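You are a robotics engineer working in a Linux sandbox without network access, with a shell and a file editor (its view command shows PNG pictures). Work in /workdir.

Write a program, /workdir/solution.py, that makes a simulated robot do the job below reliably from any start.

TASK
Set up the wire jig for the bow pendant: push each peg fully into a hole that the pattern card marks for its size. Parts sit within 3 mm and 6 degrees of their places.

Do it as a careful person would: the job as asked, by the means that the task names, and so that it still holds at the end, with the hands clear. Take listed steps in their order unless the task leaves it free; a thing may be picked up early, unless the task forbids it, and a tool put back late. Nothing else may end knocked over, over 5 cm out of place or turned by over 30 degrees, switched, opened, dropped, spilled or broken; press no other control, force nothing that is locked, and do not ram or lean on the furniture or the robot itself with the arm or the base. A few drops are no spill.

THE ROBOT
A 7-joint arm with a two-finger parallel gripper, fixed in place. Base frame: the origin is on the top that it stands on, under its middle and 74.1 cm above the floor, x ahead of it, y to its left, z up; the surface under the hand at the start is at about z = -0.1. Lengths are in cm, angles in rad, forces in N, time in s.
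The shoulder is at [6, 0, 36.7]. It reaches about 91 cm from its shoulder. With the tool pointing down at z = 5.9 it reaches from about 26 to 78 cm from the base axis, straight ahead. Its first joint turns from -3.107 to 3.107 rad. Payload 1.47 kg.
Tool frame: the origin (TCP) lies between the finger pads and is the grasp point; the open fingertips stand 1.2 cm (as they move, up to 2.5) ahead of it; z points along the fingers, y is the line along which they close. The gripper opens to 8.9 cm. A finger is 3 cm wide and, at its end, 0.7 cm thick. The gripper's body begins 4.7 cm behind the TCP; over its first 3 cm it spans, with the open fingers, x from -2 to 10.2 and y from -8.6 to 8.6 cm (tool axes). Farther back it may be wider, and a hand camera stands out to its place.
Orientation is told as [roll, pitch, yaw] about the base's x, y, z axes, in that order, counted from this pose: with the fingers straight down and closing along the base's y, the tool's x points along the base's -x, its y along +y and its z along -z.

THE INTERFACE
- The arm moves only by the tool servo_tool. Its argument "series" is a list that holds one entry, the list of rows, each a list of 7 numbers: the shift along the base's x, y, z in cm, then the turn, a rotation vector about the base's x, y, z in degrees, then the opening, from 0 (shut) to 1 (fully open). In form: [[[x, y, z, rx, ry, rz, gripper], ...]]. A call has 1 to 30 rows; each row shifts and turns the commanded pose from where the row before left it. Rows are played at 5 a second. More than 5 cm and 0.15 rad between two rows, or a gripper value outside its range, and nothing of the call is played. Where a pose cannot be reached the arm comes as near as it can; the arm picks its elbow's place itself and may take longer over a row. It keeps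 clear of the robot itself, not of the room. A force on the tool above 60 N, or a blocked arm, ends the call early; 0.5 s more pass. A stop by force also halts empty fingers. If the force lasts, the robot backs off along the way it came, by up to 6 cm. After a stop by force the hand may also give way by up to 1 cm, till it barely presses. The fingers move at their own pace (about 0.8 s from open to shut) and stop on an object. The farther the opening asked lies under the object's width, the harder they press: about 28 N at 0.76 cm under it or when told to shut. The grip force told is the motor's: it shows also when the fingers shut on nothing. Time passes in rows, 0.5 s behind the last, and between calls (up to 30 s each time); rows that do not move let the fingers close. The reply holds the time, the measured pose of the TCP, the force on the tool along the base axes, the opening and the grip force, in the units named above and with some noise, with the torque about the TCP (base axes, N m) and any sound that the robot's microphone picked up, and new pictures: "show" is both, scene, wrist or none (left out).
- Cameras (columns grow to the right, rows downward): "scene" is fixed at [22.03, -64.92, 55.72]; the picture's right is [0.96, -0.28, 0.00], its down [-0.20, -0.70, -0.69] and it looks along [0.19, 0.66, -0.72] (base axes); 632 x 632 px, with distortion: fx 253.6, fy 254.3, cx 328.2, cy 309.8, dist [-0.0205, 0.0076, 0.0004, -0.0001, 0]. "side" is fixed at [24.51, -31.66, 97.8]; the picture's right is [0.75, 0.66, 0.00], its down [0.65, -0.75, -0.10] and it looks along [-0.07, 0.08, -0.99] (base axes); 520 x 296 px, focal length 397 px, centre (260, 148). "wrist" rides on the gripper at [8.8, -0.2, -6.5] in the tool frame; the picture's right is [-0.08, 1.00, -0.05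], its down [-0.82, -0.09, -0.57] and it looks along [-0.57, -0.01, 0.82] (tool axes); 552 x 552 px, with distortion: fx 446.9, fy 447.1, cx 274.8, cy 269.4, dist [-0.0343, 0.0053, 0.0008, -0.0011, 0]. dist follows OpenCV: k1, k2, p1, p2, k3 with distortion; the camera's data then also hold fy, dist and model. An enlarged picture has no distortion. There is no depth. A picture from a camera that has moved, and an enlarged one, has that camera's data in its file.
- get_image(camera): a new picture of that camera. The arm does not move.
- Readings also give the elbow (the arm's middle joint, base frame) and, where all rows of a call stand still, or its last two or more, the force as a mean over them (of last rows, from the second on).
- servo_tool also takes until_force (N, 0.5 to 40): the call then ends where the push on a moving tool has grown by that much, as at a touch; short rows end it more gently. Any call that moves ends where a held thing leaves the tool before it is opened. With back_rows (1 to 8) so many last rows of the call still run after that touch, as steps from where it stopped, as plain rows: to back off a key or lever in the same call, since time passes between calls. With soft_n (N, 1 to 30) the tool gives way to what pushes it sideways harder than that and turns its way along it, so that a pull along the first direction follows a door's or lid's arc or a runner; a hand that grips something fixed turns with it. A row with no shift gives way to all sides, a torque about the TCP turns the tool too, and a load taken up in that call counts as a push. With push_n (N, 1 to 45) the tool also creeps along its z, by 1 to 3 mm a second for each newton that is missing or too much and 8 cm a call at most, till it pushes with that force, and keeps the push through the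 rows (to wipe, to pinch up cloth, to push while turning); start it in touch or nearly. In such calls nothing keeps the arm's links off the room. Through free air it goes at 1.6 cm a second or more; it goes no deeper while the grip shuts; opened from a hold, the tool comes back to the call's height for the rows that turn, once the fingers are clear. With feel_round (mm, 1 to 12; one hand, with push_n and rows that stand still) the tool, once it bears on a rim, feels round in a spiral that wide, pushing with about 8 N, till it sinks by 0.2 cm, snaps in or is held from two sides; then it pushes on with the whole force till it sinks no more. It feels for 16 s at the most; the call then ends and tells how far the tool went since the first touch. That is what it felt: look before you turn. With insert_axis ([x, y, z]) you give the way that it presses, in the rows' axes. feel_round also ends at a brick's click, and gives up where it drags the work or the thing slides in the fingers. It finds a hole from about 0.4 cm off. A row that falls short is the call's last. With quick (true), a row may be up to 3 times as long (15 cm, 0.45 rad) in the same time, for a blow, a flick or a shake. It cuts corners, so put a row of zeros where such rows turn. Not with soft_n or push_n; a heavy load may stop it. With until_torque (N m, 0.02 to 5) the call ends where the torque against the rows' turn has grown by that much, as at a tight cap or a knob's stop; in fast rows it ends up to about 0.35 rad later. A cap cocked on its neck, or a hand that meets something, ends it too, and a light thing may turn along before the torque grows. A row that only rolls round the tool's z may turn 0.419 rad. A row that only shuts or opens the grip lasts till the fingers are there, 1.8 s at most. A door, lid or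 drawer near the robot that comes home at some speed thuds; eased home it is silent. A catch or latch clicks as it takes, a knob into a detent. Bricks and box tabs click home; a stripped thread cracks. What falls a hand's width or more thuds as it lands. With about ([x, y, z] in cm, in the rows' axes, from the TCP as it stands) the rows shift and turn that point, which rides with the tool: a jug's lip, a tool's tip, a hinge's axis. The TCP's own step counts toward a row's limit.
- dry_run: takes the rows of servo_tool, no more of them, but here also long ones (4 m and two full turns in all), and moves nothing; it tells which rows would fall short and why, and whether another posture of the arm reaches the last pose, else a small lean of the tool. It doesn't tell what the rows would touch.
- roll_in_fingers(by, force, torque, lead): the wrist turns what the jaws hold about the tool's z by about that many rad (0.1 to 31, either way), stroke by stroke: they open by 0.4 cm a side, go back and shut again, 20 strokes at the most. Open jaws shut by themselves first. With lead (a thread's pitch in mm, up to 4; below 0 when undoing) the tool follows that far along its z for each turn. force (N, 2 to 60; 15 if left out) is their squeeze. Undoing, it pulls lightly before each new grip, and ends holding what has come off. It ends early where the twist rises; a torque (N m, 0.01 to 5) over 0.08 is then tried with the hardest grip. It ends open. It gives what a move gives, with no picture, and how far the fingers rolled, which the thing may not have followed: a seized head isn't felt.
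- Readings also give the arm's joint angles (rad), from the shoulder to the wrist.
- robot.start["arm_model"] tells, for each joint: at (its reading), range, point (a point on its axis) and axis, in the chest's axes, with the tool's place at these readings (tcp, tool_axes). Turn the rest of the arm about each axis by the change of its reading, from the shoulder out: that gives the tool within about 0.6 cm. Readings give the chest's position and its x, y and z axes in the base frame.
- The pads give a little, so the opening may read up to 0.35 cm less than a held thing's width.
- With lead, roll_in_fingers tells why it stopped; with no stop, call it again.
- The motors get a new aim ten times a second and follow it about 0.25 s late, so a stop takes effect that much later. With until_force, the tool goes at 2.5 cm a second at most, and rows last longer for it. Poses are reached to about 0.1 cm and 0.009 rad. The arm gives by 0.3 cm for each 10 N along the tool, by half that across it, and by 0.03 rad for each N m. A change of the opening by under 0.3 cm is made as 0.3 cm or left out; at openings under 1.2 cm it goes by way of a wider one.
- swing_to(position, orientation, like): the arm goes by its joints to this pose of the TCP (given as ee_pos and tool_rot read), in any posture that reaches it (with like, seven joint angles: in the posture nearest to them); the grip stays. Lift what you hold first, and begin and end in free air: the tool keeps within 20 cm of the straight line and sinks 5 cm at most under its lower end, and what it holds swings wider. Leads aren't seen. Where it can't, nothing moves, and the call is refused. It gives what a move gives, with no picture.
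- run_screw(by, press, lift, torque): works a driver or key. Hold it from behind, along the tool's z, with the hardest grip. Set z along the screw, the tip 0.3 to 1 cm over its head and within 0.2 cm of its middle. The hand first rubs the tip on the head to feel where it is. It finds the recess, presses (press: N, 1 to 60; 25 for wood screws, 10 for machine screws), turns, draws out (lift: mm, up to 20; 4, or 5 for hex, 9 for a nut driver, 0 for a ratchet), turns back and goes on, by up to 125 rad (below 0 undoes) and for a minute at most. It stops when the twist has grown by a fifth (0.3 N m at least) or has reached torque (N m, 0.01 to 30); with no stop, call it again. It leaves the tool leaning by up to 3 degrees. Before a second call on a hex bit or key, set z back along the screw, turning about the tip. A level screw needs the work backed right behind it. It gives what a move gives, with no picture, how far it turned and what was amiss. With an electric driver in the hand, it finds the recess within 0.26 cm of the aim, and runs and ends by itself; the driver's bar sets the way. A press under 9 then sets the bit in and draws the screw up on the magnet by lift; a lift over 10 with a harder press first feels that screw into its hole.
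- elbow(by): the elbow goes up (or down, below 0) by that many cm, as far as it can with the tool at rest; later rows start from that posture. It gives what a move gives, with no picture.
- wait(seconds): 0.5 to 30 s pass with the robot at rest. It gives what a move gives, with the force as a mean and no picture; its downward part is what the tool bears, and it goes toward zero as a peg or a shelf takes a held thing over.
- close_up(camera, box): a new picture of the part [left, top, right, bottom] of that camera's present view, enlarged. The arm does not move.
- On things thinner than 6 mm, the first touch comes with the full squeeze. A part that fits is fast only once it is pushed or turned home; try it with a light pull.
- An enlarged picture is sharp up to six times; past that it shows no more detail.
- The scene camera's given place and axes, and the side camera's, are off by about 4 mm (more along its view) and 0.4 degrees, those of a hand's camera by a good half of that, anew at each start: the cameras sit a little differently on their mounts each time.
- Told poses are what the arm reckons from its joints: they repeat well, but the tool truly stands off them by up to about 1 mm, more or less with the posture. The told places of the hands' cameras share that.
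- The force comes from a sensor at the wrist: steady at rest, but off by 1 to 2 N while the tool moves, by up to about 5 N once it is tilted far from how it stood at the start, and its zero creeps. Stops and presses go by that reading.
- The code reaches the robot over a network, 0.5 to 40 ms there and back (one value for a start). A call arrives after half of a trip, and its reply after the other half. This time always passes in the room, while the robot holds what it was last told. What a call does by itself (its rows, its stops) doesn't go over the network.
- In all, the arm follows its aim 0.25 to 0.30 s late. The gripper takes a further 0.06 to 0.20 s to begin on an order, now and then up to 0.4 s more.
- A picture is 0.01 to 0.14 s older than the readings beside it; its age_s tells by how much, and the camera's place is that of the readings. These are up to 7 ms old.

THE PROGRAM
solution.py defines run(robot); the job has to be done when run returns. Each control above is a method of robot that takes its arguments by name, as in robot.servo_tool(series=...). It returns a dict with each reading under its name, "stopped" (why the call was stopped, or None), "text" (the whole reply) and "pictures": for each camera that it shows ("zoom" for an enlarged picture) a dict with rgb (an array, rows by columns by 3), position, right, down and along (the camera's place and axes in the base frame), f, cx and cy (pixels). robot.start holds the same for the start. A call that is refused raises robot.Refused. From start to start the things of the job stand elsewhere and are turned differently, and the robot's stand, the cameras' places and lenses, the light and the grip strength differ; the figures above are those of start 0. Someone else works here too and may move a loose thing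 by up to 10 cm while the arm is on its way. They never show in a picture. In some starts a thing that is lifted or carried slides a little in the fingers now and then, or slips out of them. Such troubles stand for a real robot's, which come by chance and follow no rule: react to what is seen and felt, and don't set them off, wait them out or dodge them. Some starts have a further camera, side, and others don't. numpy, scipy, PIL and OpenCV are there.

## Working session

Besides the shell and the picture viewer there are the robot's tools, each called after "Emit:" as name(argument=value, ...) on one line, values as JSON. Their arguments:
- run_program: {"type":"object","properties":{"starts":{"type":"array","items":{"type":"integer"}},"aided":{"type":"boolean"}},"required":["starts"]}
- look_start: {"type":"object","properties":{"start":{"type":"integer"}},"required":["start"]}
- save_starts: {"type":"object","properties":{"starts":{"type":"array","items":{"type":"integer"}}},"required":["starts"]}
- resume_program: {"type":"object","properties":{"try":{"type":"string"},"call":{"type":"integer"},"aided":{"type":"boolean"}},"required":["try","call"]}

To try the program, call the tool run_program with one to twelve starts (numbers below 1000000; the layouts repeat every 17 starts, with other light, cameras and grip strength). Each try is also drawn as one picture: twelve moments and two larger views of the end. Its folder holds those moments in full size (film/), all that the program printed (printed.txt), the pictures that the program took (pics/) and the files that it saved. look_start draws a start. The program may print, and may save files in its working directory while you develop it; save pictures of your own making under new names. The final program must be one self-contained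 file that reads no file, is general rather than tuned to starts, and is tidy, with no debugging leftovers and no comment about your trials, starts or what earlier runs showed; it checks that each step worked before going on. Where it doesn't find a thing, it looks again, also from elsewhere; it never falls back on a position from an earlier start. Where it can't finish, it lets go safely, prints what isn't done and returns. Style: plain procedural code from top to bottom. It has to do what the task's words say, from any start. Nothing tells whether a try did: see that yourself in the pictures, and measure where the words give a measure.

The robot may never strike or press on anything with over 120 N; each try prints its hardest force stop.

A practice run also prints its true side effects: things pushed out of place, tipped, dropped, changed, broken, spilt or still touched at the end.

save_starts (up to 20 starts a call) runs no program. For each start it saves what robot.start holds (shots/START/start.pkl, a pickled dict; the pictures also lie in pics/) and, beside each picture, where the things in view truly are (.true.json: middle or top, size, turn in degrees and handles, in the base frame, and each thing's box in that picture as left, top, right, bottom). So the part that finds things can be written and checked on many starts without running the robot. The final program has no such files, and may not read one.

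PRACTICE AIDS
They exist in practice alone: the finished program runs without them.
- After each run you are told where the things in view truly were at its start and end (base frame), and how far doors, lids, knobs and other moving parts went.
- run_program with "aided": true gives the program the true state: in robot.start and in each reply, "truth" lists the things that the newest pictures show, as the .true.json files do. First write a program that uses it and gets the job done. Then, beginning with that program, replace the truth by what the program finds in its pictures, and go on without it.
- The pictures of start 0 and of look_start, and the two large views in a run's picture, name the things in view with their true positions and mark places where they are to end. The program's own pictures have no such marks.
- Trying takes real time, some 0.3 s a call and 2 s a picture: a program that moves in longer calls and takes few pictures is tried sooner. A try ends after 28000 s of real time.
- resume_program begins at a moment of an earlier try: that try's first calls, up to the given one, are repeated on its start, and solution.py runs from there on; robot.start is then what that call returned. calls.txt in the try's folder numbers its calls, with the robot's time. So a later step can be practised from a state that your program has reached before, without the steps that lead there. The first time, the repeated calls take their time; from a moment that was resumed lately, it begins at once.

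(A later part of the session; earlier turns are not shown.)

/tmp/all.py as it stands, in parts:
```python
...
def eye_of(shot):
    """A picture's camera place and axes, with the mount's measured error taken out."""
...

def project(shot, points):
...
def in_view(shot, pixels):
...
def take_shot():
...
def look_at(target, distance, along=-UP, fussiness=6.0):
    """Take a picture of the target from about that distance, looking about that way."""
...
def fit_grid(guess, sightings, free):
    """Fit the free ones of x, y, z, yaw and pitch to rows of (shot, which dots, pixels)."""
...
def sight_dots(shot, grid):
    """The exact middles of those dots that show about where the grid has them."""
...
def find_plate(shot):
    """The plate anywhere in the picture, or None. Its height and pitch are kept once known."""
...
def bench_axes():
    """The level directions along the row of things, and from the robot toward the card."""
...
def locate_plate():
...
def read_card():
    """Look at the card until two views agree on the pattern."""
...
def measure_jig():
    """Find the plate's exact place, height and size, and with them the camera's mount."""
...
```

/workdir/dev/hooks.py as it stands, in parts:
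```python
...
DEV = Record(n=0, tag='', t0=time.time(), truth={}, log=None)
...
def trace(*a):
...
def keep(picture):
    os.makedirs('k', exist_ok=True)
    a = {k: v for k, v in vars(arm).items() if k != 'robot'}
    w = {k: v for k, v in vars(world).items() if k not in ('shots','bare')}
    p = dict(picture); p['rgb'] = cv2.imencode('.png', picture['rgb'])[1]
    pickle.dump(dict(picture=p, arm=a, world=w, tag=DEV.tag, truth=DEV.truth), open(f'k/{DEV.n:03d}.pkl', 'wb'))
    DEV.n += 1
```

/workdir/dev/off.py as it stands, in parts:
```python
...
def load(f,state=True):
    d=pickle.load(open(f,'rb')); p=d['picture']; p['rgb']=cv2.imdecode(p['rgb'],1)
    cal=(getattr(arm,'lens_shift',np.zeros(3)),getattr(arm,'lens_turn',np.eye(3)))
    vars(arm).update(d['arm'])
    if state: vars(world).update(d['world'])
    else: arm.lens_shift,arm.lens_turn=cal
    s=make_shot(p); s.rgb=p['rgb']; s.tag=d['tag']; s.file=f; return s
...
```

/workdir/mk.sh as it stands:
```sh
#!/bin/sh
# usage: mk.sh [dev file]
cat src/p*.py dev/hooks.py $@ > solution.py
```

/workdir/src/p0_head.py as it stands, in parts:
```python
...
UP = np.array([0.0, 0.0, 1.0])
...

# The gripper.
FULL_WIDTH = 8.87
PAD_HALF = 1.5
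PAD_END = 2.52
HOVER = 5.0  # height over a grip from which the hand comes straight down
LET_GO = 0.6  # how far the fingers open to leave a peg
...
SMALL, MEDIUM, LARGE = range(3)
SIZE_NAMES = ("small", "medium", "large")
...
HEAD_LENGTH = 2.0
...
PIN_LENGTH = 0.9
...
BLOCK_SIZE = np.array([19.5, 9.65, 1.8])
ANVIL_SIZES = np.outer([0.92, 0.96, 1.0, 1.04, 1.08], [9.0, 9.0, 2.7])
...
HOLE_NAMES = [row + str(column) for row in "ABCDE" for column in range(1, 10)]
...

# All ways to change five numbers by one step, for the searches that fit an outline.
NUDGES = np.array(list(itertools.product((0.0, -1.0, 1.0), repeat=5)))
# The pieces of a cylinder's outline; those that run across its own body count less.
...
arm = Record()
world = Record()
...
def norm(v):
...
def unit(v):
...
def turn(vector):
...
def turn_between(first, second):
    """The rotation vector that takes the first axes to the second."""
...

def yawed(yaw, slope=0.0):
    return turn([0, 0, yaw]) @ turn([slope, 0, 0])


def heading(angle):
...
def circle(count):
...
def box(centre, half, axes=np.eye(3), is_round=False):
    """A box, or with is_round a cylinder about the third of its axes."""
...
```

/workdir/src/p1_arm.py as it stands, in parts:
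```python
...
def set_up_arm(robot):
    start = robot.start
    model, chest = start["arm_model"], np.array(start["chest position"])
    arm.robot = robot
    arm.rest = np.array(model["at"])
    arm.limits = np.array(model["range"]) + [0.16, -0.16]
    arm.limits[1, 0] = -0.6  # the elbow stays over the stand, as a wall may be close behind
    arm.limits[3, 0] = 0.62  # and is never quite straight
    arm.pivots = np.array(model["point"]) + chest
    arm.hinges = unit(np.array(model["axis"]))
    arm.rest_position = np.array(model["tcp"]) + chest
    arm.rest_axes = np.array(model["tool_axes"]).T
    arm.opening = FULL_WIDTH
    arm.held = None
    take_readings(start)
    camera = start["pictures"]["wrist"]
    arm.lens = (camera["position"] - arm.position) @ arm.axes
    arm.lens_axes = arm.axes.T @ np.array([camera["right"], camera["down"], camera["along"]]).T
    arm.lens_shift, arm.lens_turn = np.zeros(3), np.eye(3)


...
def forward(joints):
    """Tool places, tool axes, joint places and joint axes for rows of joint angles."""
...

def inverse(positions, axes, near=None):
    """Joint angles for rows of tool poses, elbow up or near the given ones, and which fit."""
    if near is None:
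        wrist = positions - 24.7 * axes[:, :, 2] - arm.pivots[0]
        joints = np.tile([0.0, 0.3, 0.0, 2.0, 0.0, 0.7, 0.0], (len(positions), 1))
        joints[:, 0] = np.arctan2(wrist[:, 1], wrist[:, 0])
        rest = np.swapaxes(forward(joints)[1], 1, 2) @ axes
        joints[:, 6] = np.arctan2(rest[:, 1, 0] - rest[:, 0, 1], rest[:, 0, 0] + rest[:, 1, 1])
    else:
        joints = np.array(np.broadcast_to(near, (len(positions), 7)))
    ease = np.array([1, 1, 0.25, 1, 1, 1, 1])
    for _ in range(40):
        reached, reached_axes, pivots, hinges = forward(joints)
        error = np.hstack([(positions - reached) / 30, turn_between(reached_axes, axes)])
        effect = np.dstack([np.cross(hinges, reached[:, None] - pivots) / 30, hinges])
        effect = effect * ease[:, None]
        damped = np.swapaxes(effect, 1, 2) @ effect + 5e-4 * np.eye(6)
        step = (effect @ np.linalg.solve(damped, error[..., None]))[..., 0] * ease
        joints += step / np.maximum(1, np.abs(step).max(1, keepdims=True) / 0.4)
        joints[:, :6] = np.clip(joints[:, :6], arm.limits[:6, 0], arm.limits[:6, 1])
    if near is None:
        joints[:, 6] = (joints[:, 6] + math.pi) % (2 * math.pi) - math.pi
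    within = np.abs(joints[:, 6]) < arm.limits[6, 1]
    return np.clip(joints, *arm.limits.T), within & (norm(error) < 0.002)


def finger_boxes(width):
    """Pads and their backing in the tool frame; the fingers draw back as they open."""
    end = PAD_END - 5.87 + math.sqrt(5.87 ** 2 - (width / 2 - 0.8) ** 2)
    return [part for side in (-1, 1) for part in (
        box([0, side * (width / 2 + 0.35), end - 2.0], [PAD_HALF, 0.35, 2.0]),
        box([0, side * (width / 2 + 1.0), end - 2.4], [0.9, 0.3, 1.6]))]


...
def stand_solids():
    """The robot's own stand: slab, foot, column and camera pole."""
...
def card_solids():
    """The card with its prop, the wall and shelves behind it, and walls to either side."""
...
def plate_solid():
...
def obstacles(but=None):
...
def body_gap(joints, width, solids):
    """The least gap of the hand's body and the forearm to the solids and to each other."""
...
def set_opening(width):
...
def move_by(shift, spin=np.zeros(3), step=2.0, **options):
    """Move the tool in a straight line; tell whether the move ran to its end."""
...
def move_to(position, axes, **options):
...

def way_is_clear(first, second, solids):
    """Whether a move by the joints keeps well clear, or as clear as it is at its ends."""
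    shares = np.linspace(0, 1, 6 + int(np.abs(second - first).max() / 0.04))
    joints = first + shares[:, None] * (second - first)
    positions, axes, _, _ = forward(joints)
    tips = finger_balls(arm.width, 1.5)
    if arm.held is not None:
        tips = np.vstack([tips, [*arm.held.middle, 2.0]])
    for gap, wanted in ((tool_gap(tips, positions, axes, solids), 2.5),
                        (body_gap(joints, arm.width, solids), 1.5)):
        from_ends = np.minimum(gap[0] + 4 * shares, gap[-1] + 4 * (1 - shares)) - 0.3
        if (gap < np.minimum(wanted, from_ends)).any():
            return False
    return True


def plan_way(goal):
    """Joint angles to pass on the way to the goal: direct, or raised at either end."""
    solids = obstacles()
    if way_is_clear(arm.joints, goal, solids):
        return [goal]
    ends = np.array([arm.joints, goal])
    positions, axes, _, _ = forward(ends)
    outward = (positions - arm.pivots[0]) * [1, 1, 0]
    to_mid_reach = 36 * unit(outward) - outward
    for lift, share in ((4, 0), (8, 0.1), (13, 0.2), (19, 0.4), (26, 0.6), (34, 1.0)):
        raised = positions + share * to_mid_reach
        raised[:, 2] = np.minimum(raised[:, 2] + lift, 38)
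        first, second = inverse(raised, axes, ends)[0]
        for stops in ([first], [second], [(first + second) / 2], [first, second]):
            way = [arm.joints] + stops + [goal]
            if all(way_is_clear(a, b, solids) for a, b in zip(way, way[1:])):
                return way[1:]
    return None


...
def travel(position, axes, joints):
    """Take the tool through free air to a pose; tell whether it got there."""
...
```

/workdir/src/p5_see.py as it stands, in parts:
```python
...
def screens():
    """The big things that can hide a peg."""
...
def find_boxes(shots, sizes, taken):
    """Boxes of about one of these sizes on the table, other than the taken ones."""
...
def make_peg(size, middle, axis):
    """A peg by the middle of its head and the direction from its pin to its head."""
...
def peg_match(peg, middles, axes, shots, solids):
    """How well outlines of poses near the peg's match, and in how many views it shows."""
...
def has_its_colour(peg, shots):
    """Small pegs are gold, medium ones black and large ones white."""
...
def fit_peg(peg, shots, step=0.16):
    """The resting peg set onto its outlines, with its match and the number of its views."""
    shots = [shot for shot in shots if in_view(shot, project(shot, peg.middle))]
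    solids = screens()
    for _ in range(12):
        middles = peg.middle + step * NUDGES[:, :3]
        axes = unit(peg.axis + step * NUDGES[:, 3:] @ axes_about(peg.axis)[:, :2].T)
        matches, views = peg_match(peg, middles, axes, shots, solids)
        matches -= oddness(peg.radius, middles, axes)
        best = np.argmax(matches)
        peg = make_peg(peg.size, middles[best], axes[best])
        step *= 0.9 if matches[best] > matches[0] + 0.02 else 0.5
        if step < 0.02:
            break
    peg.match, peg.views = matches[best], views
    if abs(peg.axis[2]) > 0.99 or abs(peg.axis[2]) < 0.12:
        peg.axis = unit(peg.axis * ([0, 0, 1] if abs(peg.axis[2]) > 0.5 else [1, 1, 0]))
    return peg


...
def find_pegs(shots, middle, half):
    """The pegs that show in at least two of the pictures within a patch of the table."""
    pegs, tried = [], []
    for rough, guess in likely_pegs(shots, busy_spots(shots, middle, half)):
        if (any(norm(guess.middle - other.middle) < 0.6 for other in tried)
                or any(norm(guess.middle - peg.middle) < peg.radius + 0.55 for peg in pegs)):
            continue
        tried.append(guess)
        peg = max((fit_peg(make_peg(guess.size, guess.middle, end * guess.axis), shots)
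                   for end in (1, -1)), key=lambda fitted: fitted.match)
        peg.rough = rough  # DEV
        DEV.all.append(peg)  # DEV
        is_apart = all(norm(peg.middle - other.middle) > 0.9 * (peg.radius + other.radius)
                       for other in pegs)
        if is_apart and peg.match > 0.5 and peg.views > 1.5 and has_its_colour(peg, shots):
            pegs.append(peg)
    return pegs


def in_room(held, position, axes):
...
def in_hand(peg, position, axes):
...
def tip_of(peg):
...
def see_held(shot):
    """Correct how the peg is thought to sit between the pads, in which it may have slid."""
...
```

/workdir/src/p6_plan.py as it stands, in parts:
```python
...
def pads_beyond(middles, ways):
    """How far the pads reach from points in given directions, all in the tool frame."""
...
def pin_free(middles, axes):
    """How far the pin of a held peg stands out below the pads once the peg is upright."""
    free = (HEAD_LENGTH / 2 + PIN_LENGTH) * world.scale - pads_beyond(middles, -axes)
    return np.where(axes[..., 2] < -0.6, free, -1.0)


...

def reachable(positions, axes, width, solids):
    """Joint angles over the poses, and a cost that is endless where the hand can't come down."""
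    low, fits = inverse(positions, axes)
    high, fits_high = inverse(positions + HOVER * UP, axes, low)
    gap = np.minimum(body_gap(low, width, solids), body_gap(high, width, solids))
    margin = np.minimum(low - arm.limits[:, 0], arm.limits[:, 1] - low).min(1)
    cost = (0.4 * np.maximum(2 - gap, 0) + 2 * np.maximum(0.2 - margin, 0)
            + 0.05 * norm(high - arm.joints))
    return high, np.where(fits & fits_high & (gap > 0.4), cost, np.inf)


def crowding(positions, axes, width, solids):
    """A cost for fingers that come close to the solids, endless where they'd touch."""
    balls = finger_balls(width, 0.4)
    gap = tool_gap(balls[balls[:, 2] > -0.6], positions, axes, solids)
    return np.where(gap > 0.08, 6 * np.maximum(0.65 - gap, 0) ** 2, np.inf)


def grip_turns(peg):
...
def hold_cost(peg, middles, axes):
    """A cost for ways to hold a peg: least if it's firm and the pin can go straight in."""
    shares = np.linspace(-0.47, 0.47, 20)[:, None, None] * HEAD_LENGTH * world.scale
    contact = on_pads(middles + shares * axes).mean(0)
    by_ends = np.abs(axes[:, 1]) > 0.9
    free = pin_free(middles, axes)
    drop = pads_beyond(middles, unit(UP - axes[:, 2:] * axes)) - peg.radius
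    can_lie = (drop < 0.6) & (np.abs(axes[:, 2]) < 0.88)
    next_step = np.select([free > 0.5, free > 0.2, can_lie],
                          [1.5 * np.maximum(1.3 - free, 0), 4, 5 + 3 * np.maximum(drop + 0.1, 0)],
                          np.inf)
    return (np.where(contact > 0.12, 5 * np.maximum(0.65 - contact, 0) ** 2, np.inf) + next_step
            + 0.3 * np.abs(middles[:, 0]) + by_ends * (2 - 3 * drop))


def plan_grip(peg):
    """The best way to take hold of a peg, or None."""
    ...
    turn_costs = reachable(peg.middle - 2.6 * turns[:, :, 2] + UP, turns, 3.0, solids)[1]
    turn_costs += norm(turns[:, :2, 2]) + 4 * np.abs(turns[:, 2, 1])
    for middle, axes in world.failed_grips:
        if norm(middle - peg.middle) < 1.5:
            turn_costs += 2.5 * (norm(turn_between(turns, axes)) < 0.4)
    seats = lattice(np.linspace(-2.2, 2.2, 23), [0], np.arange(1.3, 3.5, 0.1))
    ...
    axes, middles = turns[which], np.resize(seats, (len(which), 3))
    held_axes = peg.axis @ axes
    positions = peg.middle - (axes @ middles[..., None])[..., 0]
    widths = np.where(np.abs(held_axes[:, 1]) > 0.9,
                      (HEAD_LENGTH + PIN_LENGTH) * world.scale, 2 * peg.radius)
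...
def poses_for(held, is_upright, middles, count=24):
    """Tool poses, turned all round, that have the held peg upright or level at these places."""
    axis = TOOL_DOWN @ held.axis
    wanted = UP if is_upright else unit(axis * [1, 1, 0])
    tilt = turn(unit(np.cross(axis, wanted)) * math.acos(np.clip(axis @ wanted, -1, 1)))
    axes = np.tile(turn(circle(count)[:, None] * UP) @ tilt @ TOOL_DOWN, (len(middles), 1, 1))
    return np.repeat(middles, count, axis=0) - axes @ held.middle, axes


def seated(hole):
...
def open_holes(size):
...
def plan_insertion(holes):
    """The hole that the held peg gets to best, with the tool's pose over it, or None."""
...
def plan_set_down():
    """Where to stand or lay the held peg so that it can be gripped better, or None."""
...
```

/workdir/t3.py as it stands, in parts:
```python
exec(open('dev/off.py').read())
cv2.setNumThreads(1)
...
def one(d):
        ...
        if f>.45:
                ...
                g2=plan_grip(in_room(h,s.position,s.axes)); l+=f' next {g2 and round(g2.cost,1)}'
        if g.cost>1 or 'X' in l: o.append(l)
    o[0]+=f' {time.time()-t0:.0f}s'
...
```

```bash
cd /workdir && cat $(ls -d runs/*|tail -1)/log.txt
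```

```text
[0] [[-3.05433, 3.05433], [-2.02458, 2.05949], [-3.05433, 3.05433], [-0.05236, 3.15905], [-3.05433, 3.05433], [-1.65806, 3.10669], [-3.05433, 3.05433]]
[0] plan 28 [-0.18  0.04 -0.    3.08 -0.    0.02  1.39] [ True] True True [27.98 -4.02  7.04] [-0.14  0.04 -0.04  3.08 -0.02  0.02  1.41]
[0]    -1.5 None [ 0.04  0.01 -0.08] [ 0. -0.  0.] [-0.16  0.15 -0.02  3.06 -0.02 -0.07  1.41]
[0]    1.5 None [-0.04  0.01  0.06] [ 0. -0.  0.] [-0.14  0.04 -0.04  3.08 -0.02  0.02  1.41]
[0]    2.5 None [ 0.03  0.01 -0.06] [ 0. -0.  0.] [-0.15 -0.14 -0.04  3.1  -0.05  0.18  1.43]
[0]    -2.5 None [-0.01  0.    0.04] [ 0. -0.  0.] [-0.15  0.04 -0.04  3.08 -0.04  0.02  1.42]
[0] plan 26 [-0.2   0.   -0.    3.13  0.   -0.01  1.37] [False] True True [25.99 -3.98  7.03] [-0.17  0.   -0.05  3.15 -0.06 -0.    1.41]
[0]    -1.5 None [-0.01  0.01 -0.07] [ 0. -0.  0.] [-0.15  0.13 -0.05  3.13 -0.04 -0.11  1.41]
[0]    1.5 None [ 0.06 -0.01  0.05] [-0. -0.  0.] [-0.12  0.   -0.08  3.15 -0.01 -0.    1.38]
[0]    2.5 None [-0.08  0.01 -0.05] [ 0. -0.  0.] [-0.4  -0.21  0.36  3.16  0.38  0.2   1.15]
[0]    -2.5 None [0.05 0.01 0.05] [-0.  0.  0.] [-0.47  0.01  0.37  3.14  0.28 -0.    1.2 ]
[0] posture off [-0.24 -0.04  0.01  3.13 -0.03 -0.02  1.38] [ 0.06  0.01 -0.59  3.14 -0.89 -0.    1.94]
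[0] plan 24.5 [-0.24 -0.04  0.01  3.13 -0.03 -0.02  1.38] [False] True True [24.52 -4.    7.06] [ 0.06  0.01 -0.59  3.14 -0.89 -0.    1.94]
[0]    -1.5 None [-0.03  0.05 -0.06] [ 0. -0.  0.] [ 0.32  0.23 -0.85  3.06 -1.14 -0.19  2.19]
[0]    1.5 None [-0.04 -0.05 -0.02] [ 0. -0.  0.] [-0.03  0.01 -0.5   3.13 -0.92 -0.01  1.96]
[0]    2.5 None [ 0.03 -0.01 -0.04] [ 0. -0.  0.] [ 0.3  -0.3  -0.89  3.16 -0.95  0.29  1.93]
[0]    -2.5 None [0.01 0.08 0.06] [ 0. -0.  0.] [ 0.38  0.01 -0.89  3.14 -0.87 -0.01  1.93]
[0] plan 26 [-0.26  0.28  0.12  2.65  2.99 -0.22 -1.58] [ True] True True [25.95 -4.    6.96] [-0.29  0.27  0.19  2.67  2.87 -0.21 -1.41]
[0]    -1.5 None [ 0.04 -0.01  0.03] [ 0.  0. -0.] [-0.22  0.33  0.13  2.65  2.84 -0.16 -1.37]
[0]    1.5 None [ 0.01 -0.02 -0.01] [ 0.01  0.   -0.  ] [-0.3   0.27  0.2   2.66  2.85 -0.22 -1.4 ]
[0]    2.5 None [ 0.03  0.02 -0.04] [ 0.  0. -0.] [-0.58  0.19  0.5   2.68  2.81 -0.3  -1.35]
[0]    -2.5 None [-0.01  0.    0.03] [ 0. -0. -0.] [-0.4   0.28  0.36  2.68  2.68 -0.23 -1.18]
[0] plan 24 [-0.28  0.24  0.11  2.72  2.99 -0.19 -1.59] [ True] True True [23.96 -3.97  6.98] [-0.33  0.24  0.21  2.73  2.87 -0.18 -1.44]
[0]    -1.5 None [ 0.07 -0.04 -0.05] [-0.  0. -0.] [-0.23  0.3   0.13  2.72  2.84 -0.13 -1.39]
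[0]    1.5 None [-0.02  0.01  0.03] [-0.    0.   -0.01] [-0.33  0.24  0.22  2.73  2.85 -0.18 -1.41]
[0]    2.5 None [-0.01  0.    0.05] [ 0.    0.   -0.01] [-0.51  0.14  0.36  2.73  2.96 -0.28 -1.55]
[0]    -2.5 None [-0.01  0.02  0.  ] [-0.    0.   -0.01] [-0.35  0.24  0.24  2.73  2.84 -0.18 -1.39]
```

```bash
cd /workdir && python3 - <<'E'
s=open('src/p1_arm.py').read()
s=s.replace('''    arm.limits[3, 0] = 0.62  # and is never quite straight
''','''    arm.limits[3] = 0.62, model["range"][3][1] - 0.05  # it may fold, but is never quite straight
''')
a=s.index('def inverse'); b=s.index('def finger_boxes')
s=s[:a]+'''def inverse(positions, axes, near=None, posture=POSTURES[0]):
    """Joint angles for rows of tool poses, in that posture or near given ones, and which fit."""
    joints = np.array(np.broadcast_to(posture if near is None else near, (len(positions), 7)))
    if near is None:
        wrist = positions - 24.7 * axes[:, :, 2] - arm.pivots[0]
        joints[:, 0] = np.arctan2(wrist[:, 1], wrist[:, 0])
        left = np.swapaxes(forward(joints)[1], 1, 2) @ axes
        joints[:, 6] = np.arctan2(left[:, 1, 0] - left[:, 0, 1], left[:, 0, 0] + left[:, 1, 1])
    for _ in range(30):
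        ease = np.tile([1, 1, 0.3, 1, 0.7, 1, 1], (len(joints), 1))
        ease[(joints[..., None] == arm.limits).any(-1)] = 0.1
        reached, reached_axes, pivots, hinges = forward(joints)
        error = np.hstack([(positions - reached) / 30, turn_between(reached_axes, axes)])
        effect = np.dstack([np.cross(hinges, reached[:, None] - pivots) / 30, hinges])
        effect = effect * ease[..., None]
        damped = np.swapaxes(effect, 1, 2) @ effect + 5e-4 * np.eye(6)
        step = (effect @ np.linalg.solve(damped, error[..., None]))[..., 0] * ease
        joints += step / np.maximum(1, np.abs(step).max(1, keepdims=True) / 0.4)
        joints[:, :6] = np.clip(joints[:, :6], *arm.limits[:6].T)
    if near is None:
        joints[:, 6] = (joints[:, 6] + math.pi) % (2 * math.pi) - math.pi
    within = np.abs(joints[:, 6]) < arm.limits[6, 1]
    return np.clip(joints, *arm.limits.T), within & (norm(error) < 0.002)


'''+s[b:]
s=s.replace('''def way_is_clear''','''def settle(position, axes):
    """Close in on a pose until the tool is within a fraction of a millimetre of it."""
    for _ in range(4):
        if norm((position - arm.position) * [1, 1, 0.5]) < 0.035:
            break
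        move_to(position, axes)
    return norm(position - arm.position) < 0.2


def way_is_clear''')
open('src/p1_arm.py','w').write(s)
s=open('src/p0_head.py').read()
s=s.replace('''
# The gripper.''','''
# Elbow up, with the wrist turned outward or, to get close to the base, inward.
POSTURES = np.array([[0, 0.3, 0, 2.0, 0, 0.7, 0], [0, 0.3, 0, 2.6, 2.7, -0.3, 0]])

# The gripper.''')
open('src/p0_head.py','w').write(s)
s=open('src/p6_plan.py').read()
a=s.index('def reachable'); b=s.index('def crowding')
s=s[:a]+'''def reachable(positions, axes, width, solids):
    """Joint angles over the poses, and a cost that is endless where the hand can't come down."""
    joints, costs = np.zeros((len(axes), 7)), np.full(len(axes), np.inf)
    left = np.ones(len(axes), bool)
    for posture in POSTURES:
        if left.any():
            low, fits = inverse(positions[left], axes[left], posture=posture)
            high, fits_high = inverse(positions[left] + HOVER * UP, axes[left], low)
            gap = np.minimum(body_gap(low, width, solids), body_gap(high, width, solids))
            fits &= fits_high & (gap > 0.4) & (np.abs(high - low).max(1) < 0.8)
            cost = (0.4 * np.maximum(2 - gap, 0) + np.maximum(np.abs(low[:, 6]) - 2.6, 0)
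                    + np.maximum(0.9 - low[:, 3], 0) + 0.05 * norm(high - arm.joints))
            joints[left], costs[left] = high, np.where(fits, cost, np.inf)
            left = np.isinf(costs) & (norm((positions - arm.pivots[0])[:, :2]) < 30)
    return joints, costs


'''+s[b:]
open('src/p6_plan.py','w').write(s)
s=open('dev/off.py').read()
s=s.replace("    if state: vars(world)","    arm.limits=np.array([[-2.894,2.894],[-.6,1.9],[-2.894,2.894],[.62,3.109],[-2.894,2.894],[-1.498,2.947],[-2.894,2.894]])\n    if state: vars(world)")
open('dev/off.py','w').write(s)
E
sed -i "s/if g.cost>1 or 'X' in l/if g.cost>6.5 or 'X' in l or 'None' in l or (p.axis[2]>.99 and g.cost>1.5)/" t3.py;  export OMP_NUM_THREADS=1 OPENBLAS_NUM_THREADS=1; python3 t3.py | sed 's/  */ /g'
```

```text
== runs/005_start1 bare 113 19s
== runs/006_start0 bare 92 17s
== runs/006_start10 bare 82 8s
== runs/006_start11 bare 89 10s
== runs/006_start12 bare 89 11s
 2 [ 10.67 -44.34 0.77] [-0.91 0.39 -0.12] r45 cost 2.5 tilt 44 seat [0. 2.5] ax [-0.8 -0. -0.6] free 0.72 slack 1.00 XX
== runs/006_start2 bare 85 13s
== runs/006_start3 bare 70 12s
== runs/006_start4 bare 81 11s
== runs/006_start5 bare 113 10s
 1 [36.65 34.53 0.35] [ 0. 0. -1.] r46 cost 7.2 tilt 35 seat [0.4 2.8] ax [-0.57 0. 0.82] free -1.00 slack 1.00 down None
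 2 [34.69 38.76 0.45] [ 1. 0.08 -0. ] r48 cost 3.1 tilt 40 seat [0.2 2.7] ax [-0.77 0. -0.64] free 0.88 slack 1.00 XX
== runs/006_start6 bare 130 8s
 0 [72.55 10.51 0.1 ] [-0.02 -1. 0. ] r67 cost 3.4 tilt 56 seat [-0.8 2.8] ax [-0.56 0. -0.83] free 0.76 slack 1.00 X.....
== runs/006_start7 bare 109 7s
== runs/006_start8 bare 126 12s
 0 [33.07 22.37 -0.09] [-0.31 0.95 0. ] r35 cost 6.8 tilt 0 seat [-0.2 2.1] ax [1. 0. 0.] free -1.00 slack 1.00 down [23.59 5.04 1.97] next 3.3
 0 [15.49 16.81 -0.13] [-1. -0.07 -0. ] r19 cost 7.0 tilt 28 seat [0.4 2.6] ax [-0.88 0. 0.47] free -1.00 slack 1.00 down [ 9.85 47.36 2.36] next 3.5
== runs/006_start9 bare 96 9s
 1 [20.3 8.57 1.51] [0. 0. 1.] r17 cost 2.0 tilt 0 seat [0. 3.] ax [ 0. 0. -1.] free 2.24 slack 1.00 ....
```

```bash
cd /workdir && python3 - <<'E'
s=open('src/p6_plan.py').read()
s=s.replace("return np.where(axes[..., 2] < -0.6, free, -1.0)","return np.where((axes[..., 2] < -0.6) & (axes[..., 0] > -0.68), free, -1.0)")
s=s.replace('''    drop = pads_beyond(middles, unit(UP - axes[:, 2:] * axes)) - peg.radius
    can_lie = (drop < 0.6) & (np.abs(axes[:, 2]) < 0.88)
''','''    down = unit(UP - axes[:, 2:] * axes)
    drop = pads_beyond(middles, down) - peg.radius
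    can_lie = (drop < 0.6) & (down[:, 2] > 0.5) & (down[:, 0] < 0.6)
''')
s=s.replace('''    wanted = UP if is_upright else unit(axis * [1, 1, 0])
    tilt = turn(unit(np.cross(axis, wanted)) * math.acos(np.clip(axis @ wanted, -1, 1)))
''','''    tilt = turn_onto(axis, UP if is_upright else unit(axis * [1, 1, 0]))
''')
open('src/p6_plan.py','w').write(s)
s=open('src/p0_head.py').read()
s=s.replace('''def yawed(''','''def turn_onto(first, second):
    """The least turn that takes one direction to another."""
    hinge = np.cross(first, second)
    return turn(unit(hinge) * math.atan2(norm(hinge), first @ second))


def yawed(''')
open('src/p0_head.py','w').write(s)
s=open('src/p1_arm.py').read()
s=s.replace('''    solids = obstacles()
    if way_is_clear''','''    solids = obstacles() + [box([0, 0, world.table], [200, 200, 2.2])]
    if way_is_clear''')
open('src/p1_arm.py','w').write(s)
s=open('src/p5_see.py').read()
s=s.replace("peg.match, peg.views = matches[best], views","peg.match, peg.views, peg.shots = matches[best], views, shots")
s=s.replace("        DEV.all.append(peg)  # DEV\n","        if hasattr(DEV, 'all'): DEV.all.append(peg)  # DEV\n")
open('src/p5_see.py','w').write(s)
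s=open('dev/hooks.py').read()
s=s.replace("    p = dict(picture)","    w['loose'] = [Record(**{k: v for k, v in vars(p).items() if k != 'shots'}) for p in w.get('loose', [])]\n    p = dict(picture)")
s+='''_take_readings = take_readings
def take_readings(reply):
    if reply.get('truth'): DEV.truth = reply['truth']
    if reply.get('sound'): trace('SOUND', reply['sound'])
    if reply.get('stopped') and 'grown' not in reply['stopped'] and 'touch' not in reply['stopped']: trace('STOP', reply['stopped'][:150])
    return _take_readings(reply)
def true_near(peg):
    T = [t for t in DEV.truth if t['name'].endswith(' peg')]
    if not T: return ''
    c = peg.middle - 0.45 * world.scale * peg.axis
    t = min(T, key=lambda t: norm(c - t['centre']))
    return f"err {c - t['centre']} tilt {math.degrees(math.acos(np.clip(peg.axis[2], -1, 1))):.0f}/{t['tilt']}"
'''
open('dev/hooks.py','w').write(s)
E
cat > src/p7_survey.py <<'E'


# ---------------------------------------------------------------- keeping track of the table

def views_round(spot, distance, count):
    angles = circle(count) + world.dice.uniform(0, 2 * math.pi)
    return list(filter(None, [look_at(spot, distance, 0.4 * way - UP) for way in heading(angles)]))


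def follow_plate(shots):
    """Refine the plate's place from pictures; false if it isn't where it was."""
    sightings = [sight_dots(shot, world.plate) for shot in shots]
    expected = sum(in_view(shot, project(shot, world.plate.holes)).sum() for shot in shots)
    if sum(which.sum() for _, which, _ in sightings) < max(5, 0.2 * expected):
        trace("PLATE few", [w.sum() for _, w, _ in sightings], expected)  # DEV
        return False
    plate = fit_grid(world.plate, sightings, [0, 1, 3])
    misses = np.hstack([norm(project(shot, plate.holes[which]) - pixels)
                        for shot, which, pixels in sightings])
    trace("  plate", len(misses), expected, np.median(misses), plate.middle - world.plate.middle)  # DEV
    if np.median(misses) > 2 or norm(plate.holes - world.plate.holes).max() > 0.3:
        return False
    world.plate = plate
    return True


def look_at_plate():
    """Pictures of the plate from three sides, after finding it anew; none if it is gone."""
    side, back = bench_axes()
    for distance, way in zip((28, 36, 36, 36, 36, 44), (0, -back, side, -side, back, 0)):
        shot = look_at(world.plate.middle + 6 * way, distance)
        plate = shot and find_plate(shot)
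        world.plate = plate or world.plate
        if shot and follow_plate([shot]):
            shots = [shot] + views_round(world.plate.middle, 28, 2)
            if follow_plate(shots):
                return shots
    return []


def is_there(peg, shots):
    match, views = peg_match(peg, peg.middle[None], peg.axis[None], shots, screens())
    return views > 0.8 and match[0] > 0.3 and has_its_colour(peg, shots)


def note_pegs(pegs):
    """Sort pegs into those that stand in a hole marked for them and the loose ones."""
    for peg in pegs:
        hole = int(np.argmin(norm(world.plate.holes - peg.middle)))
        depth = world.plate.middle[2] - tip_of(peg)[2]
        is_over = norm((peg.middle - world.plate.holes[hole])[:2]) < 0.4
        if is_over and world.pattern.get(hole) == peg.size and peg.axis[2] > 0.99 and depth > 0.35:
            world.placed.add(hole)
        elif not (is_over and hole in world.placed):
            trace("  loose", peg.size, peg.middle, peg.axis, peg.match, peg.views)  # DEV
            world.loose.append(peg)


def is_short_of_pegs():
    return any(sum(peg.size == size for peg in world.loose) < len(open_holes(size))
               for size in range(3))


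def survey():
    """Find out afresh where everything is, looking farther out while a peg is missing."""
    DEV.tag = "survey"  # DEV
    world.clutter = [box([0, 0, world.table], [200, 200, 5.5])]
    shots = look_at_plate()
    if not shots:
        return False
    world.clutter, unknown = [], world.clutter
    world.blocks, world.loose = [], []
    world.placed = {hole for hole in world.placed if is_there(seated(hole), shots)}
    world.pressed &= world.placed
    trace("survey placed", len(world.placed), len(world.pressed))  # DEV
    side, back = bench_axes()
    for places in SURVEY_RINGS:
        if not is_short_of_pegs():
            break
        world.clutter = unknown
        for along, across in places + world.dice.uniform(-1.5, 1.5, 2):
            shots += filter(None, [look_at(world.plate.middle + along * side + across * back, 28)])
        taken = stand_solids() + card_solids()[:2] + [plate_solid()]
        world.blocks = find_boxes(shots, [BLOCK_SIZE * world.scale], taken)
        world.clutter = find_boxes(shots, ANVIL_SIZES, taken + world.blocks)
        trace("boxes", [b.centre for b in world.blocks + world.clutter])  # DEV
        world.clutter += [box(anvil.centre + 2.6 * UP, [2.6, 2.6, 1.6], anvil.axes)
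                          for anvil in world.clutter]
        world.loose, world.shots = [], shots
        note_pegs(find_pegs(shots, world.plate.middle, (68, 38)))
    return True


def look_closely(spot):
    """Find the peg at a spot anew in close views and return it, or None."""
    DEV.tag = "close"  # DEV
    world.loose.append(make_peg(LARGE, spot, UP))
    pegs = find_pegs(views_round(spot, 20, 3), spot, (4.5, 4.5))
    world.loose = [old for old in world.loose
                   if norm(old.middle - [spot, *(peg.middle for peg in pegs)]).min() > 1.1]
    note_pegs(pegs)
    return min((peg for peg in world.loose if norm(peg.middle - spot) < 4.5),
               key=lambda peg: norm(peg.middle - spot), default=None)
E
cat > src/p8_act.py <<'E'


# ---------------------------------------------------------------- handling pegs

def still_held():
    if arm.held is not None and arm.width < arm.opening + 0.35:
        trace("LOST", arm.width)  # DEV
        arm.held = None
    return arm.held is not None


def hover_over(plan):
    return travel(plan.position + HOVER * UP, plan.axes, plan.joints)


def rise_from(plan):
    move_by((plan.position[2] + HOVER - arm.position[2]) * UP, step=1.0)


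def lower_to(position, axes):
    """Come down onto a pose exactly; false if something is in the way."""
    return move_to(position, axes, step=0.5, until_force=4) and settle(position, axes)


def let_go():
    if still_held():
        arm.held = None
        set_opening(arm.width + LET_GO)


def pick_up(peg, grip):
    """Check from above that the peg is still there, take hold of it and lift it."""
    DEV.tag = "pick"  # DEV
    trace("PICK", peg.size, peg.middle, peg.axis, "cost", grip.cost, "seat", in_hand(peg, grip.position, grip.axes).middle, peg.axis @ grip.axes, grip.joints)  # DEV
    world.failed_grips.append((peg.middle, grip.axes))
    set_opening(grip.opening)
    if not hover_over(grip):
        trace("NO WAY")  # DEV
        return False
    shot, held = take_shot(), in_hand(peg, grip.position, grip.axes)
    glimpse = fit_peg(peg, [shot], step=0.08)
    trace("  glimpse", glimpse.match, glimpse.views, glimpse.middle - peg.middle, true_near(peg))  # DEV
    if glimpse.views > 0.3 and (glimpse.match < 0.3 or norm(glimpse.middle - peg.middle) > 0.45):
        trace("GONE")  # DEV
        return False
    seen = fit_peg(peg, peg.shots + [shot] * 3, step=0.05)
    axes = turn_onto(peg.axis, seen.axis) @ grip.axes
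    position = seen.middle - axes @ held.middle
    position[2] = grip.position[2]
    if lower_to(position + 2.2 * UP, axes):
        move_to(position, axes, step=0.25, until_force=3)
    trace("  down", arm.position - position, true_near(seen))  # DEV
    if norm(position - arm.position) < 0.3:
        set_opening(grip.width - 0.8)
        trace("  width", arm.width, grip.width, arm.force)  # DEV
        if abs(arm.width - grip.width) < 0.3:
            arm.held = in_hand(seen, arm.position, arm.axes)
            arm.held.middle[1] = held.middle[1]
        else:
            set_opening(grip.opening)
    rise_from(grip)
    if still_held():
        world.failed_grips.pop()
    return still_held()


def probe_hole(hole, offset):
    """Lower the held peg upright onto a hole until it meets something; true if the pin is in."""
    axes = turn_onto(arm.axes @ arm.held.axis, UP) @ arm.axes
    on_rim = world.plate.holes[hole] + offset - axes @ tip_of(arm.held)
    lower_to(on_rim + 0.4 * UP, axes)
    full_depth = min(pin_free(arm.held.middle, arm.held.axis), PIN_LENGTH * world.scale)
    move_by((on_rim[2] - full_depth - 0.6 - arm.position[2]) * UP, step=0.08, until_force=6)
    trace("  probe", HOLE_NAMES[hole], on_rim - arm.position, full_depth, arm.force)  # DEV
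    return still_held() and on_rim[2] - arm.position[2] > 0.6 * full_depth


def see_held_on_plate():
    """With the pin resting on the plate, one picture tells exactly where it is."""
    DEV.tag = "touch"  # DEV
    shot = take_shot()
    see_held(shot)
    tip, eye = tip_of(in_room(arm.held, shot.tool, shot.tool_axes)), eye_of(shot)[0]
    slide = (tip - eye) * (world.plate.middle[2] - tip[2]) / (tip - eye)[2]
    arm.held.middle += slide @ shot.tool_axes
    trace("  on plate", slide, true_near(in_room(arm.held, shot.tool, shot.tool_axes)))  # DEV
    return follow_plate([shot])


def carry_to_hole():
    """Bring the held peg over an open hole and check both there; return the plan, or None."""
    holes = open_holes(arm.held.size)
    for _ in range(4):
        can_go_in = still_held() and pin_free(arm.held.middle, arm.held.axis) > 0.42
        plan = plan_insertion(holes) if can_go_in else None
        if plan is None or not hover_over(plan):
            trace("  no insertion", can_go_in, plan is None)  # DEV
            return None
        DEV.tag = "hole"  # DEV
        shot, tip = take_shot(), tip_of(arm.held)
        if still_held():
            see_held(shot)
            trace("  over", HOLE_NAMES[plan.hole], true_near(in_room(arm.held, shot.tool, shot.tool_axes)), arm.joints)  # DEV
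            if follow_plate([shot]):
                if norm(tip_of(arm.held) - tip) < 0.35:
                    return plan
            elif not look_at_plate():
                return None
    return None


def insert():
    """Set the held peg's pin into a hole marked for it, and leave it there."""
    plan = carry_to_hole()
    if plan is None:
        return False
    for attempt, offset in enumerate([0, 0, 0, *0.14 * heading(circle(6))]):
        if probe_hole(plan.hole, offset):
            let_go()
            world.placed.add(plan.hole)
            break
        if not still_held() or (attempt < 2 and not see_held_on_plate()):
            break
        if pin_free(arm.held.middle, arm.held.axis) < 0.4:
            break
        move_by(0.5 * UP)
    rise_from(plan)
    if plan.hole not in world.placed:
        trace("INSERT FAILED")  # DEV
        world.failed_holes.append(plan.hole)
    return plan.hole in world.placed


def set_down(grip):
    """Put the held peg on a bare spot, or else back where it was; return where it is."""
    for plan in filter(None, (plan_set_down(), grip)):
        if hover_over(plan) or not still_held():
            break
    if not still_held():
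        return None
    start = arm.position
    if move_by((1.0 - HOVER) * UP, step=0.5, until_force=3):
        move_by((world.table - arm.position[2]) * UP, step=0.1, until_force=2.5)
    spot = arm.position + arm.axes @ arm.held.middle
    let_go()
    move_by(start - arm.position, step=1.0)
    return spot


def press_home(hole):
    """Push on a peg's top with the fingertips, and feel that its head is down on the plate."""
    under_tips = make_peg(SMALL, (PAD_END + HEAD_LENGTH * world.scale / 2) * UP, -UP)
    positions, axes = poses_for(under_tips, True, [seated(hole).middle])
    joints, costs = reachable(positions, axes, arm.width, obstacles())
    best = np.argmin(costs + 0.3 * norm(joints - arm.joints))
    plan = Record(position=positions[best], axes=axes[best], joints=joints[best])
    set_opening(0.3)
    if np.isinf(costs[best]) or not hover_over(plan):
        trace("NO PRESS POSE")  # DEV
        return False
    if lower_to(plan.position + 1.2 * UP, plan.axes):
        for force in (14, 26, 38):
            met = not move_by(-3 * UP, step=0.1, until_force=force)
            trace("  press", HOLE_NAMES[hole], force, met, arm.position - plan.position, arm.force)  # DEV
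            if not met or arm.position[2] < plan.position[2] + 0.15:
                break
        if met and abs(arm.position[2] - plan.position[2] + 0.15) < 0.3:
            world.pressed.add(hole)
    rise_from(plan)
    return hole in world.pressed


# ---------------------------------------------------------------- the job

def next_grip():
    """A peg that is still needed and a grip on it; fallen ones first, while there is room."""
    needed = [peg for peg in world.loose if open_holes(peg.size)]
    for peg in sorted(needed, key=lambda peg: (
            sum(norm(middle - peg.middle) < 1.5 for middle, _ in world.failed_grips),
            peg.axis[2] > 0.99, norm(peg.middle - arm.position))):
        grip = plan_grip(peg)
        if grip is not None:
            return peg, grip
        trace("NO GRIP", peg.size, peg.middle, peg.axis)  # DEV
    return None, None


def move_pegs():
    """Bring over peg after peg, until none is left or something isn't as expected."""
    for _ in range(2 * len(world.pattern)):
        if not all([press_home(hole) for hole in world.placed - world.pressed]):
            return
        peg, grip = next_grip()
        if peg is None:
            return
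        if not peg.is_sure:
            spot = peg.middle
        elif not pick_up(peg, grip):
            return
        elif insert():
            continue
        else:
            spot = set_down(grip) if still_held() else None
        if spot is None or not look_closely(spot):
            return


def set_up_jig():
    """Do the job; return what kept it from being done, or None."""
    if not locate_plate():
        return "the jig plate wasn't found, so no peg is set"
    if not read_card():
        return "the pattern card couldn't be read, so no peg is set"
    if not measure_jig():
        return "the jig plate couldn't be measured, so no peg is set"
    for rounds_left in range(12, -1, -1):
        if not survey():
            return "the jig plate was lost from view"
        if len(world.pressed) == len(world.pattern):
            return None
        if rounds_left:
            move_pegs()
    return "not every peg could be found and set"


def run(robot):
    set_up_arm(robot)
    vars(world).update(
        plate=None, card=None, pattern={}, table=0.0, scale=1.0, shots=[], blocks=[], loose=[],
        clutter=[box([0, 0, 0], [200, 200, 5.5])], placed=set(), pressed=set(), failed_grips=[],
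        failed_holes=[], dice=np.random.default_rng(0))
    trouble = set_up_jig()
    trace("END", trouble, time.time() - DEV.t0, time.process_time())  # DEV
    if trouble is None:
        print(f"All {len(world.pattern)} pegs are pushed home in their marked holes.")
        return
    print(f"Not done: {trouble}.")
    for hole in sorted(set(world.pattern) - world.pressed):
        print(f"{HOLE_NAMES[hole]} has no {SIZE_NAMES[world.pattern[hole]]} peg pushed home.")
E
python3 - <<'E'
s=open('/workdir/src/p0_head.py').read()
s=s.replace('''
# All ways''','''
# Where to look for pegs, from the plate's middle along the bench and toward the card.
SURVEY_RINGS = (
    np.array([(-14, -10), (-25, -12), (-36, -8), (-36, 7), (-25, 10), (-14, 9),
              (14, 9), (25, 10), (36, 7), (36, -8), (25, -12), (14, -10)]),
    np.array([(0, 10), (0, -22), (-15, -24), (-30, -24), (-46, -16), (-50, -3), (-48, 12),
              (48, 12), (50, -3), (46, -16), (30, -24), (15, -24)]))

# All ways''')
open('/workdir/src/p0_head.py','w').write(s)
s=open('/workdir/src/p7_survey.py').read()
s=s.replace("def note_pegs(pegs):","def note_pegs(pegs, seen_closely=False):")
s=s.replace("            world.loose.append(peg)\n","""            leans = 0 < abs(peg.axis[2]) < 0.99
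            peg.is_sure = seen_closely or (peg.views > 2.8 and peg.match > 0.55 and not leans)
            world.loose.append(peg)
""")
a=s.index("    note_pegs(pegs)\n    return min")
s=s[:a]+"    note_pegs(pegs, seen_closely=True)\n    return bool(pegs)\n"
s=s.replace("Find the peg at a spot anew in close views and return it, or None.","Find the pegs round a spot anew in close views; false if there is none.")
open('/workdir/src/p7_survey.py','w').write(s)
s=open('/workdir/src/p6_plan.py').read()
s=s.replace('''    held_axes = peg.axis @ axes
''','''    held_axes = peg.axis @ axes
    middles[:, 1] = held_axes[:, 1] * PIN_LENGTH * world.scale / 2
''')
open('/workdir/src/p6_plan.py','w').write(s)
E
./mk.sh; python3 -c "import solution"
```

```text
(no output)
```

Emit:
run_program(starts=[0], aided=true)

```text
start 0: the program ran to its end; ended at 3090 s after 1761 calls; force stops 0; side effects: none; picture: runs/009_start0/film.png
truly, at the start (base frame, cm): wire jig plate middle [29.6, -13.7, 0.7], turned -91.0 degrees; small peg middle [20.9, 8.9, 2.2], turned -37.0 degrees; medium peg middle [26.4, 13.1, 1.3], turned -143.0 degrees; small peg middle [22.2, 12.5, 1.3], turned 127.0 degrees; large peg middle [32.9, 14.0, 1.0], turned 4.0 degrees; small peg middle [23.4, -0.4, 0.5], turned 3.0 degrees; medium peg middle [39.4, 2.8, 0.7], turned 91.0 degrees; medium peg middle [26.3, -41.6, 1.3], turned -121.0 degrees; small peg middle [31.7, -41.3, 1.3], turned -38.0 degrees; large peg middle [15.0, -32.2, 1.0], turned -102.0 degrees; small peg middle [19.6, -38.5, 1.3], turned -76.0 degrees; medium peg middle [38.9, -40.7, 1.3], turned 35.0 degrees; small peg middle [40.5, -38.0, 1.3], turned -110.0 degrees; pattern card middle [52.8, -15.7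, 13.2], turned -86.0 degrees; right peg block middle [29.6, -35.1, 0.8], turned -88.0 degrees; left peg block middle [27.8, 6.9, 0.8], turned -88.0 degrees
truly, at the end (base frame, cm): wire jig plate middle [29.6, -13.7, 0.7], turned -91.0 degrees; small peg middle [26.1, -50.0, 0.5], turned -88.0 degrees; medium peg middle [26.4, 13.1, 1.3], turned -143.0 degrees; small peg middle [22.2, 12.5, 1.3], turned 127.0 degrees; large peg middle [50.9, 11.1, 1.3], turned 20.0 degrees; small peg middle [14.1, -33.0, 0.5], turned 119.0 degrees; medium peg middle [27.5, -9.4, 2.0], turned -66.0 degrees; medium peg middle [26.3, -41.6, 1.3], turned -121.0 degrees; small peg middle [31.7, -41.3, 1.3], turned -38.0 degrees; large peg middle [31.7, -20.1, 2.0], turned -173.0 degrees; small peg middle [41.9, 14.0, 1.3], turned -62.0 degrees; medium peg middle [33.9, -13.7, 2.0], turned 65.0 degrees; small peg middle [9.7, -25.3, 0.5], turned -61.0 degrees; right peg block middle [29.6, -35.1, 0.8], turned -88.0 degrees; left peg block middle [27.8, 6.9, 0.8], turned -88.0 degrees
Not done: not every peg could be found and set.
A3 has no small peg pushed home.
A7 has no small peg pushed home.
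B2 has no large peg pushed home.
B8 has no large peg pushed home.
C5 has no medium peg pushed home.
D1 has no small peg pushed home.
D7 has no medium peg pushed home.
D9 has no small peg pushed home.
E4 has no small peg pushed home.
E6 has no small peg pushed home.
```

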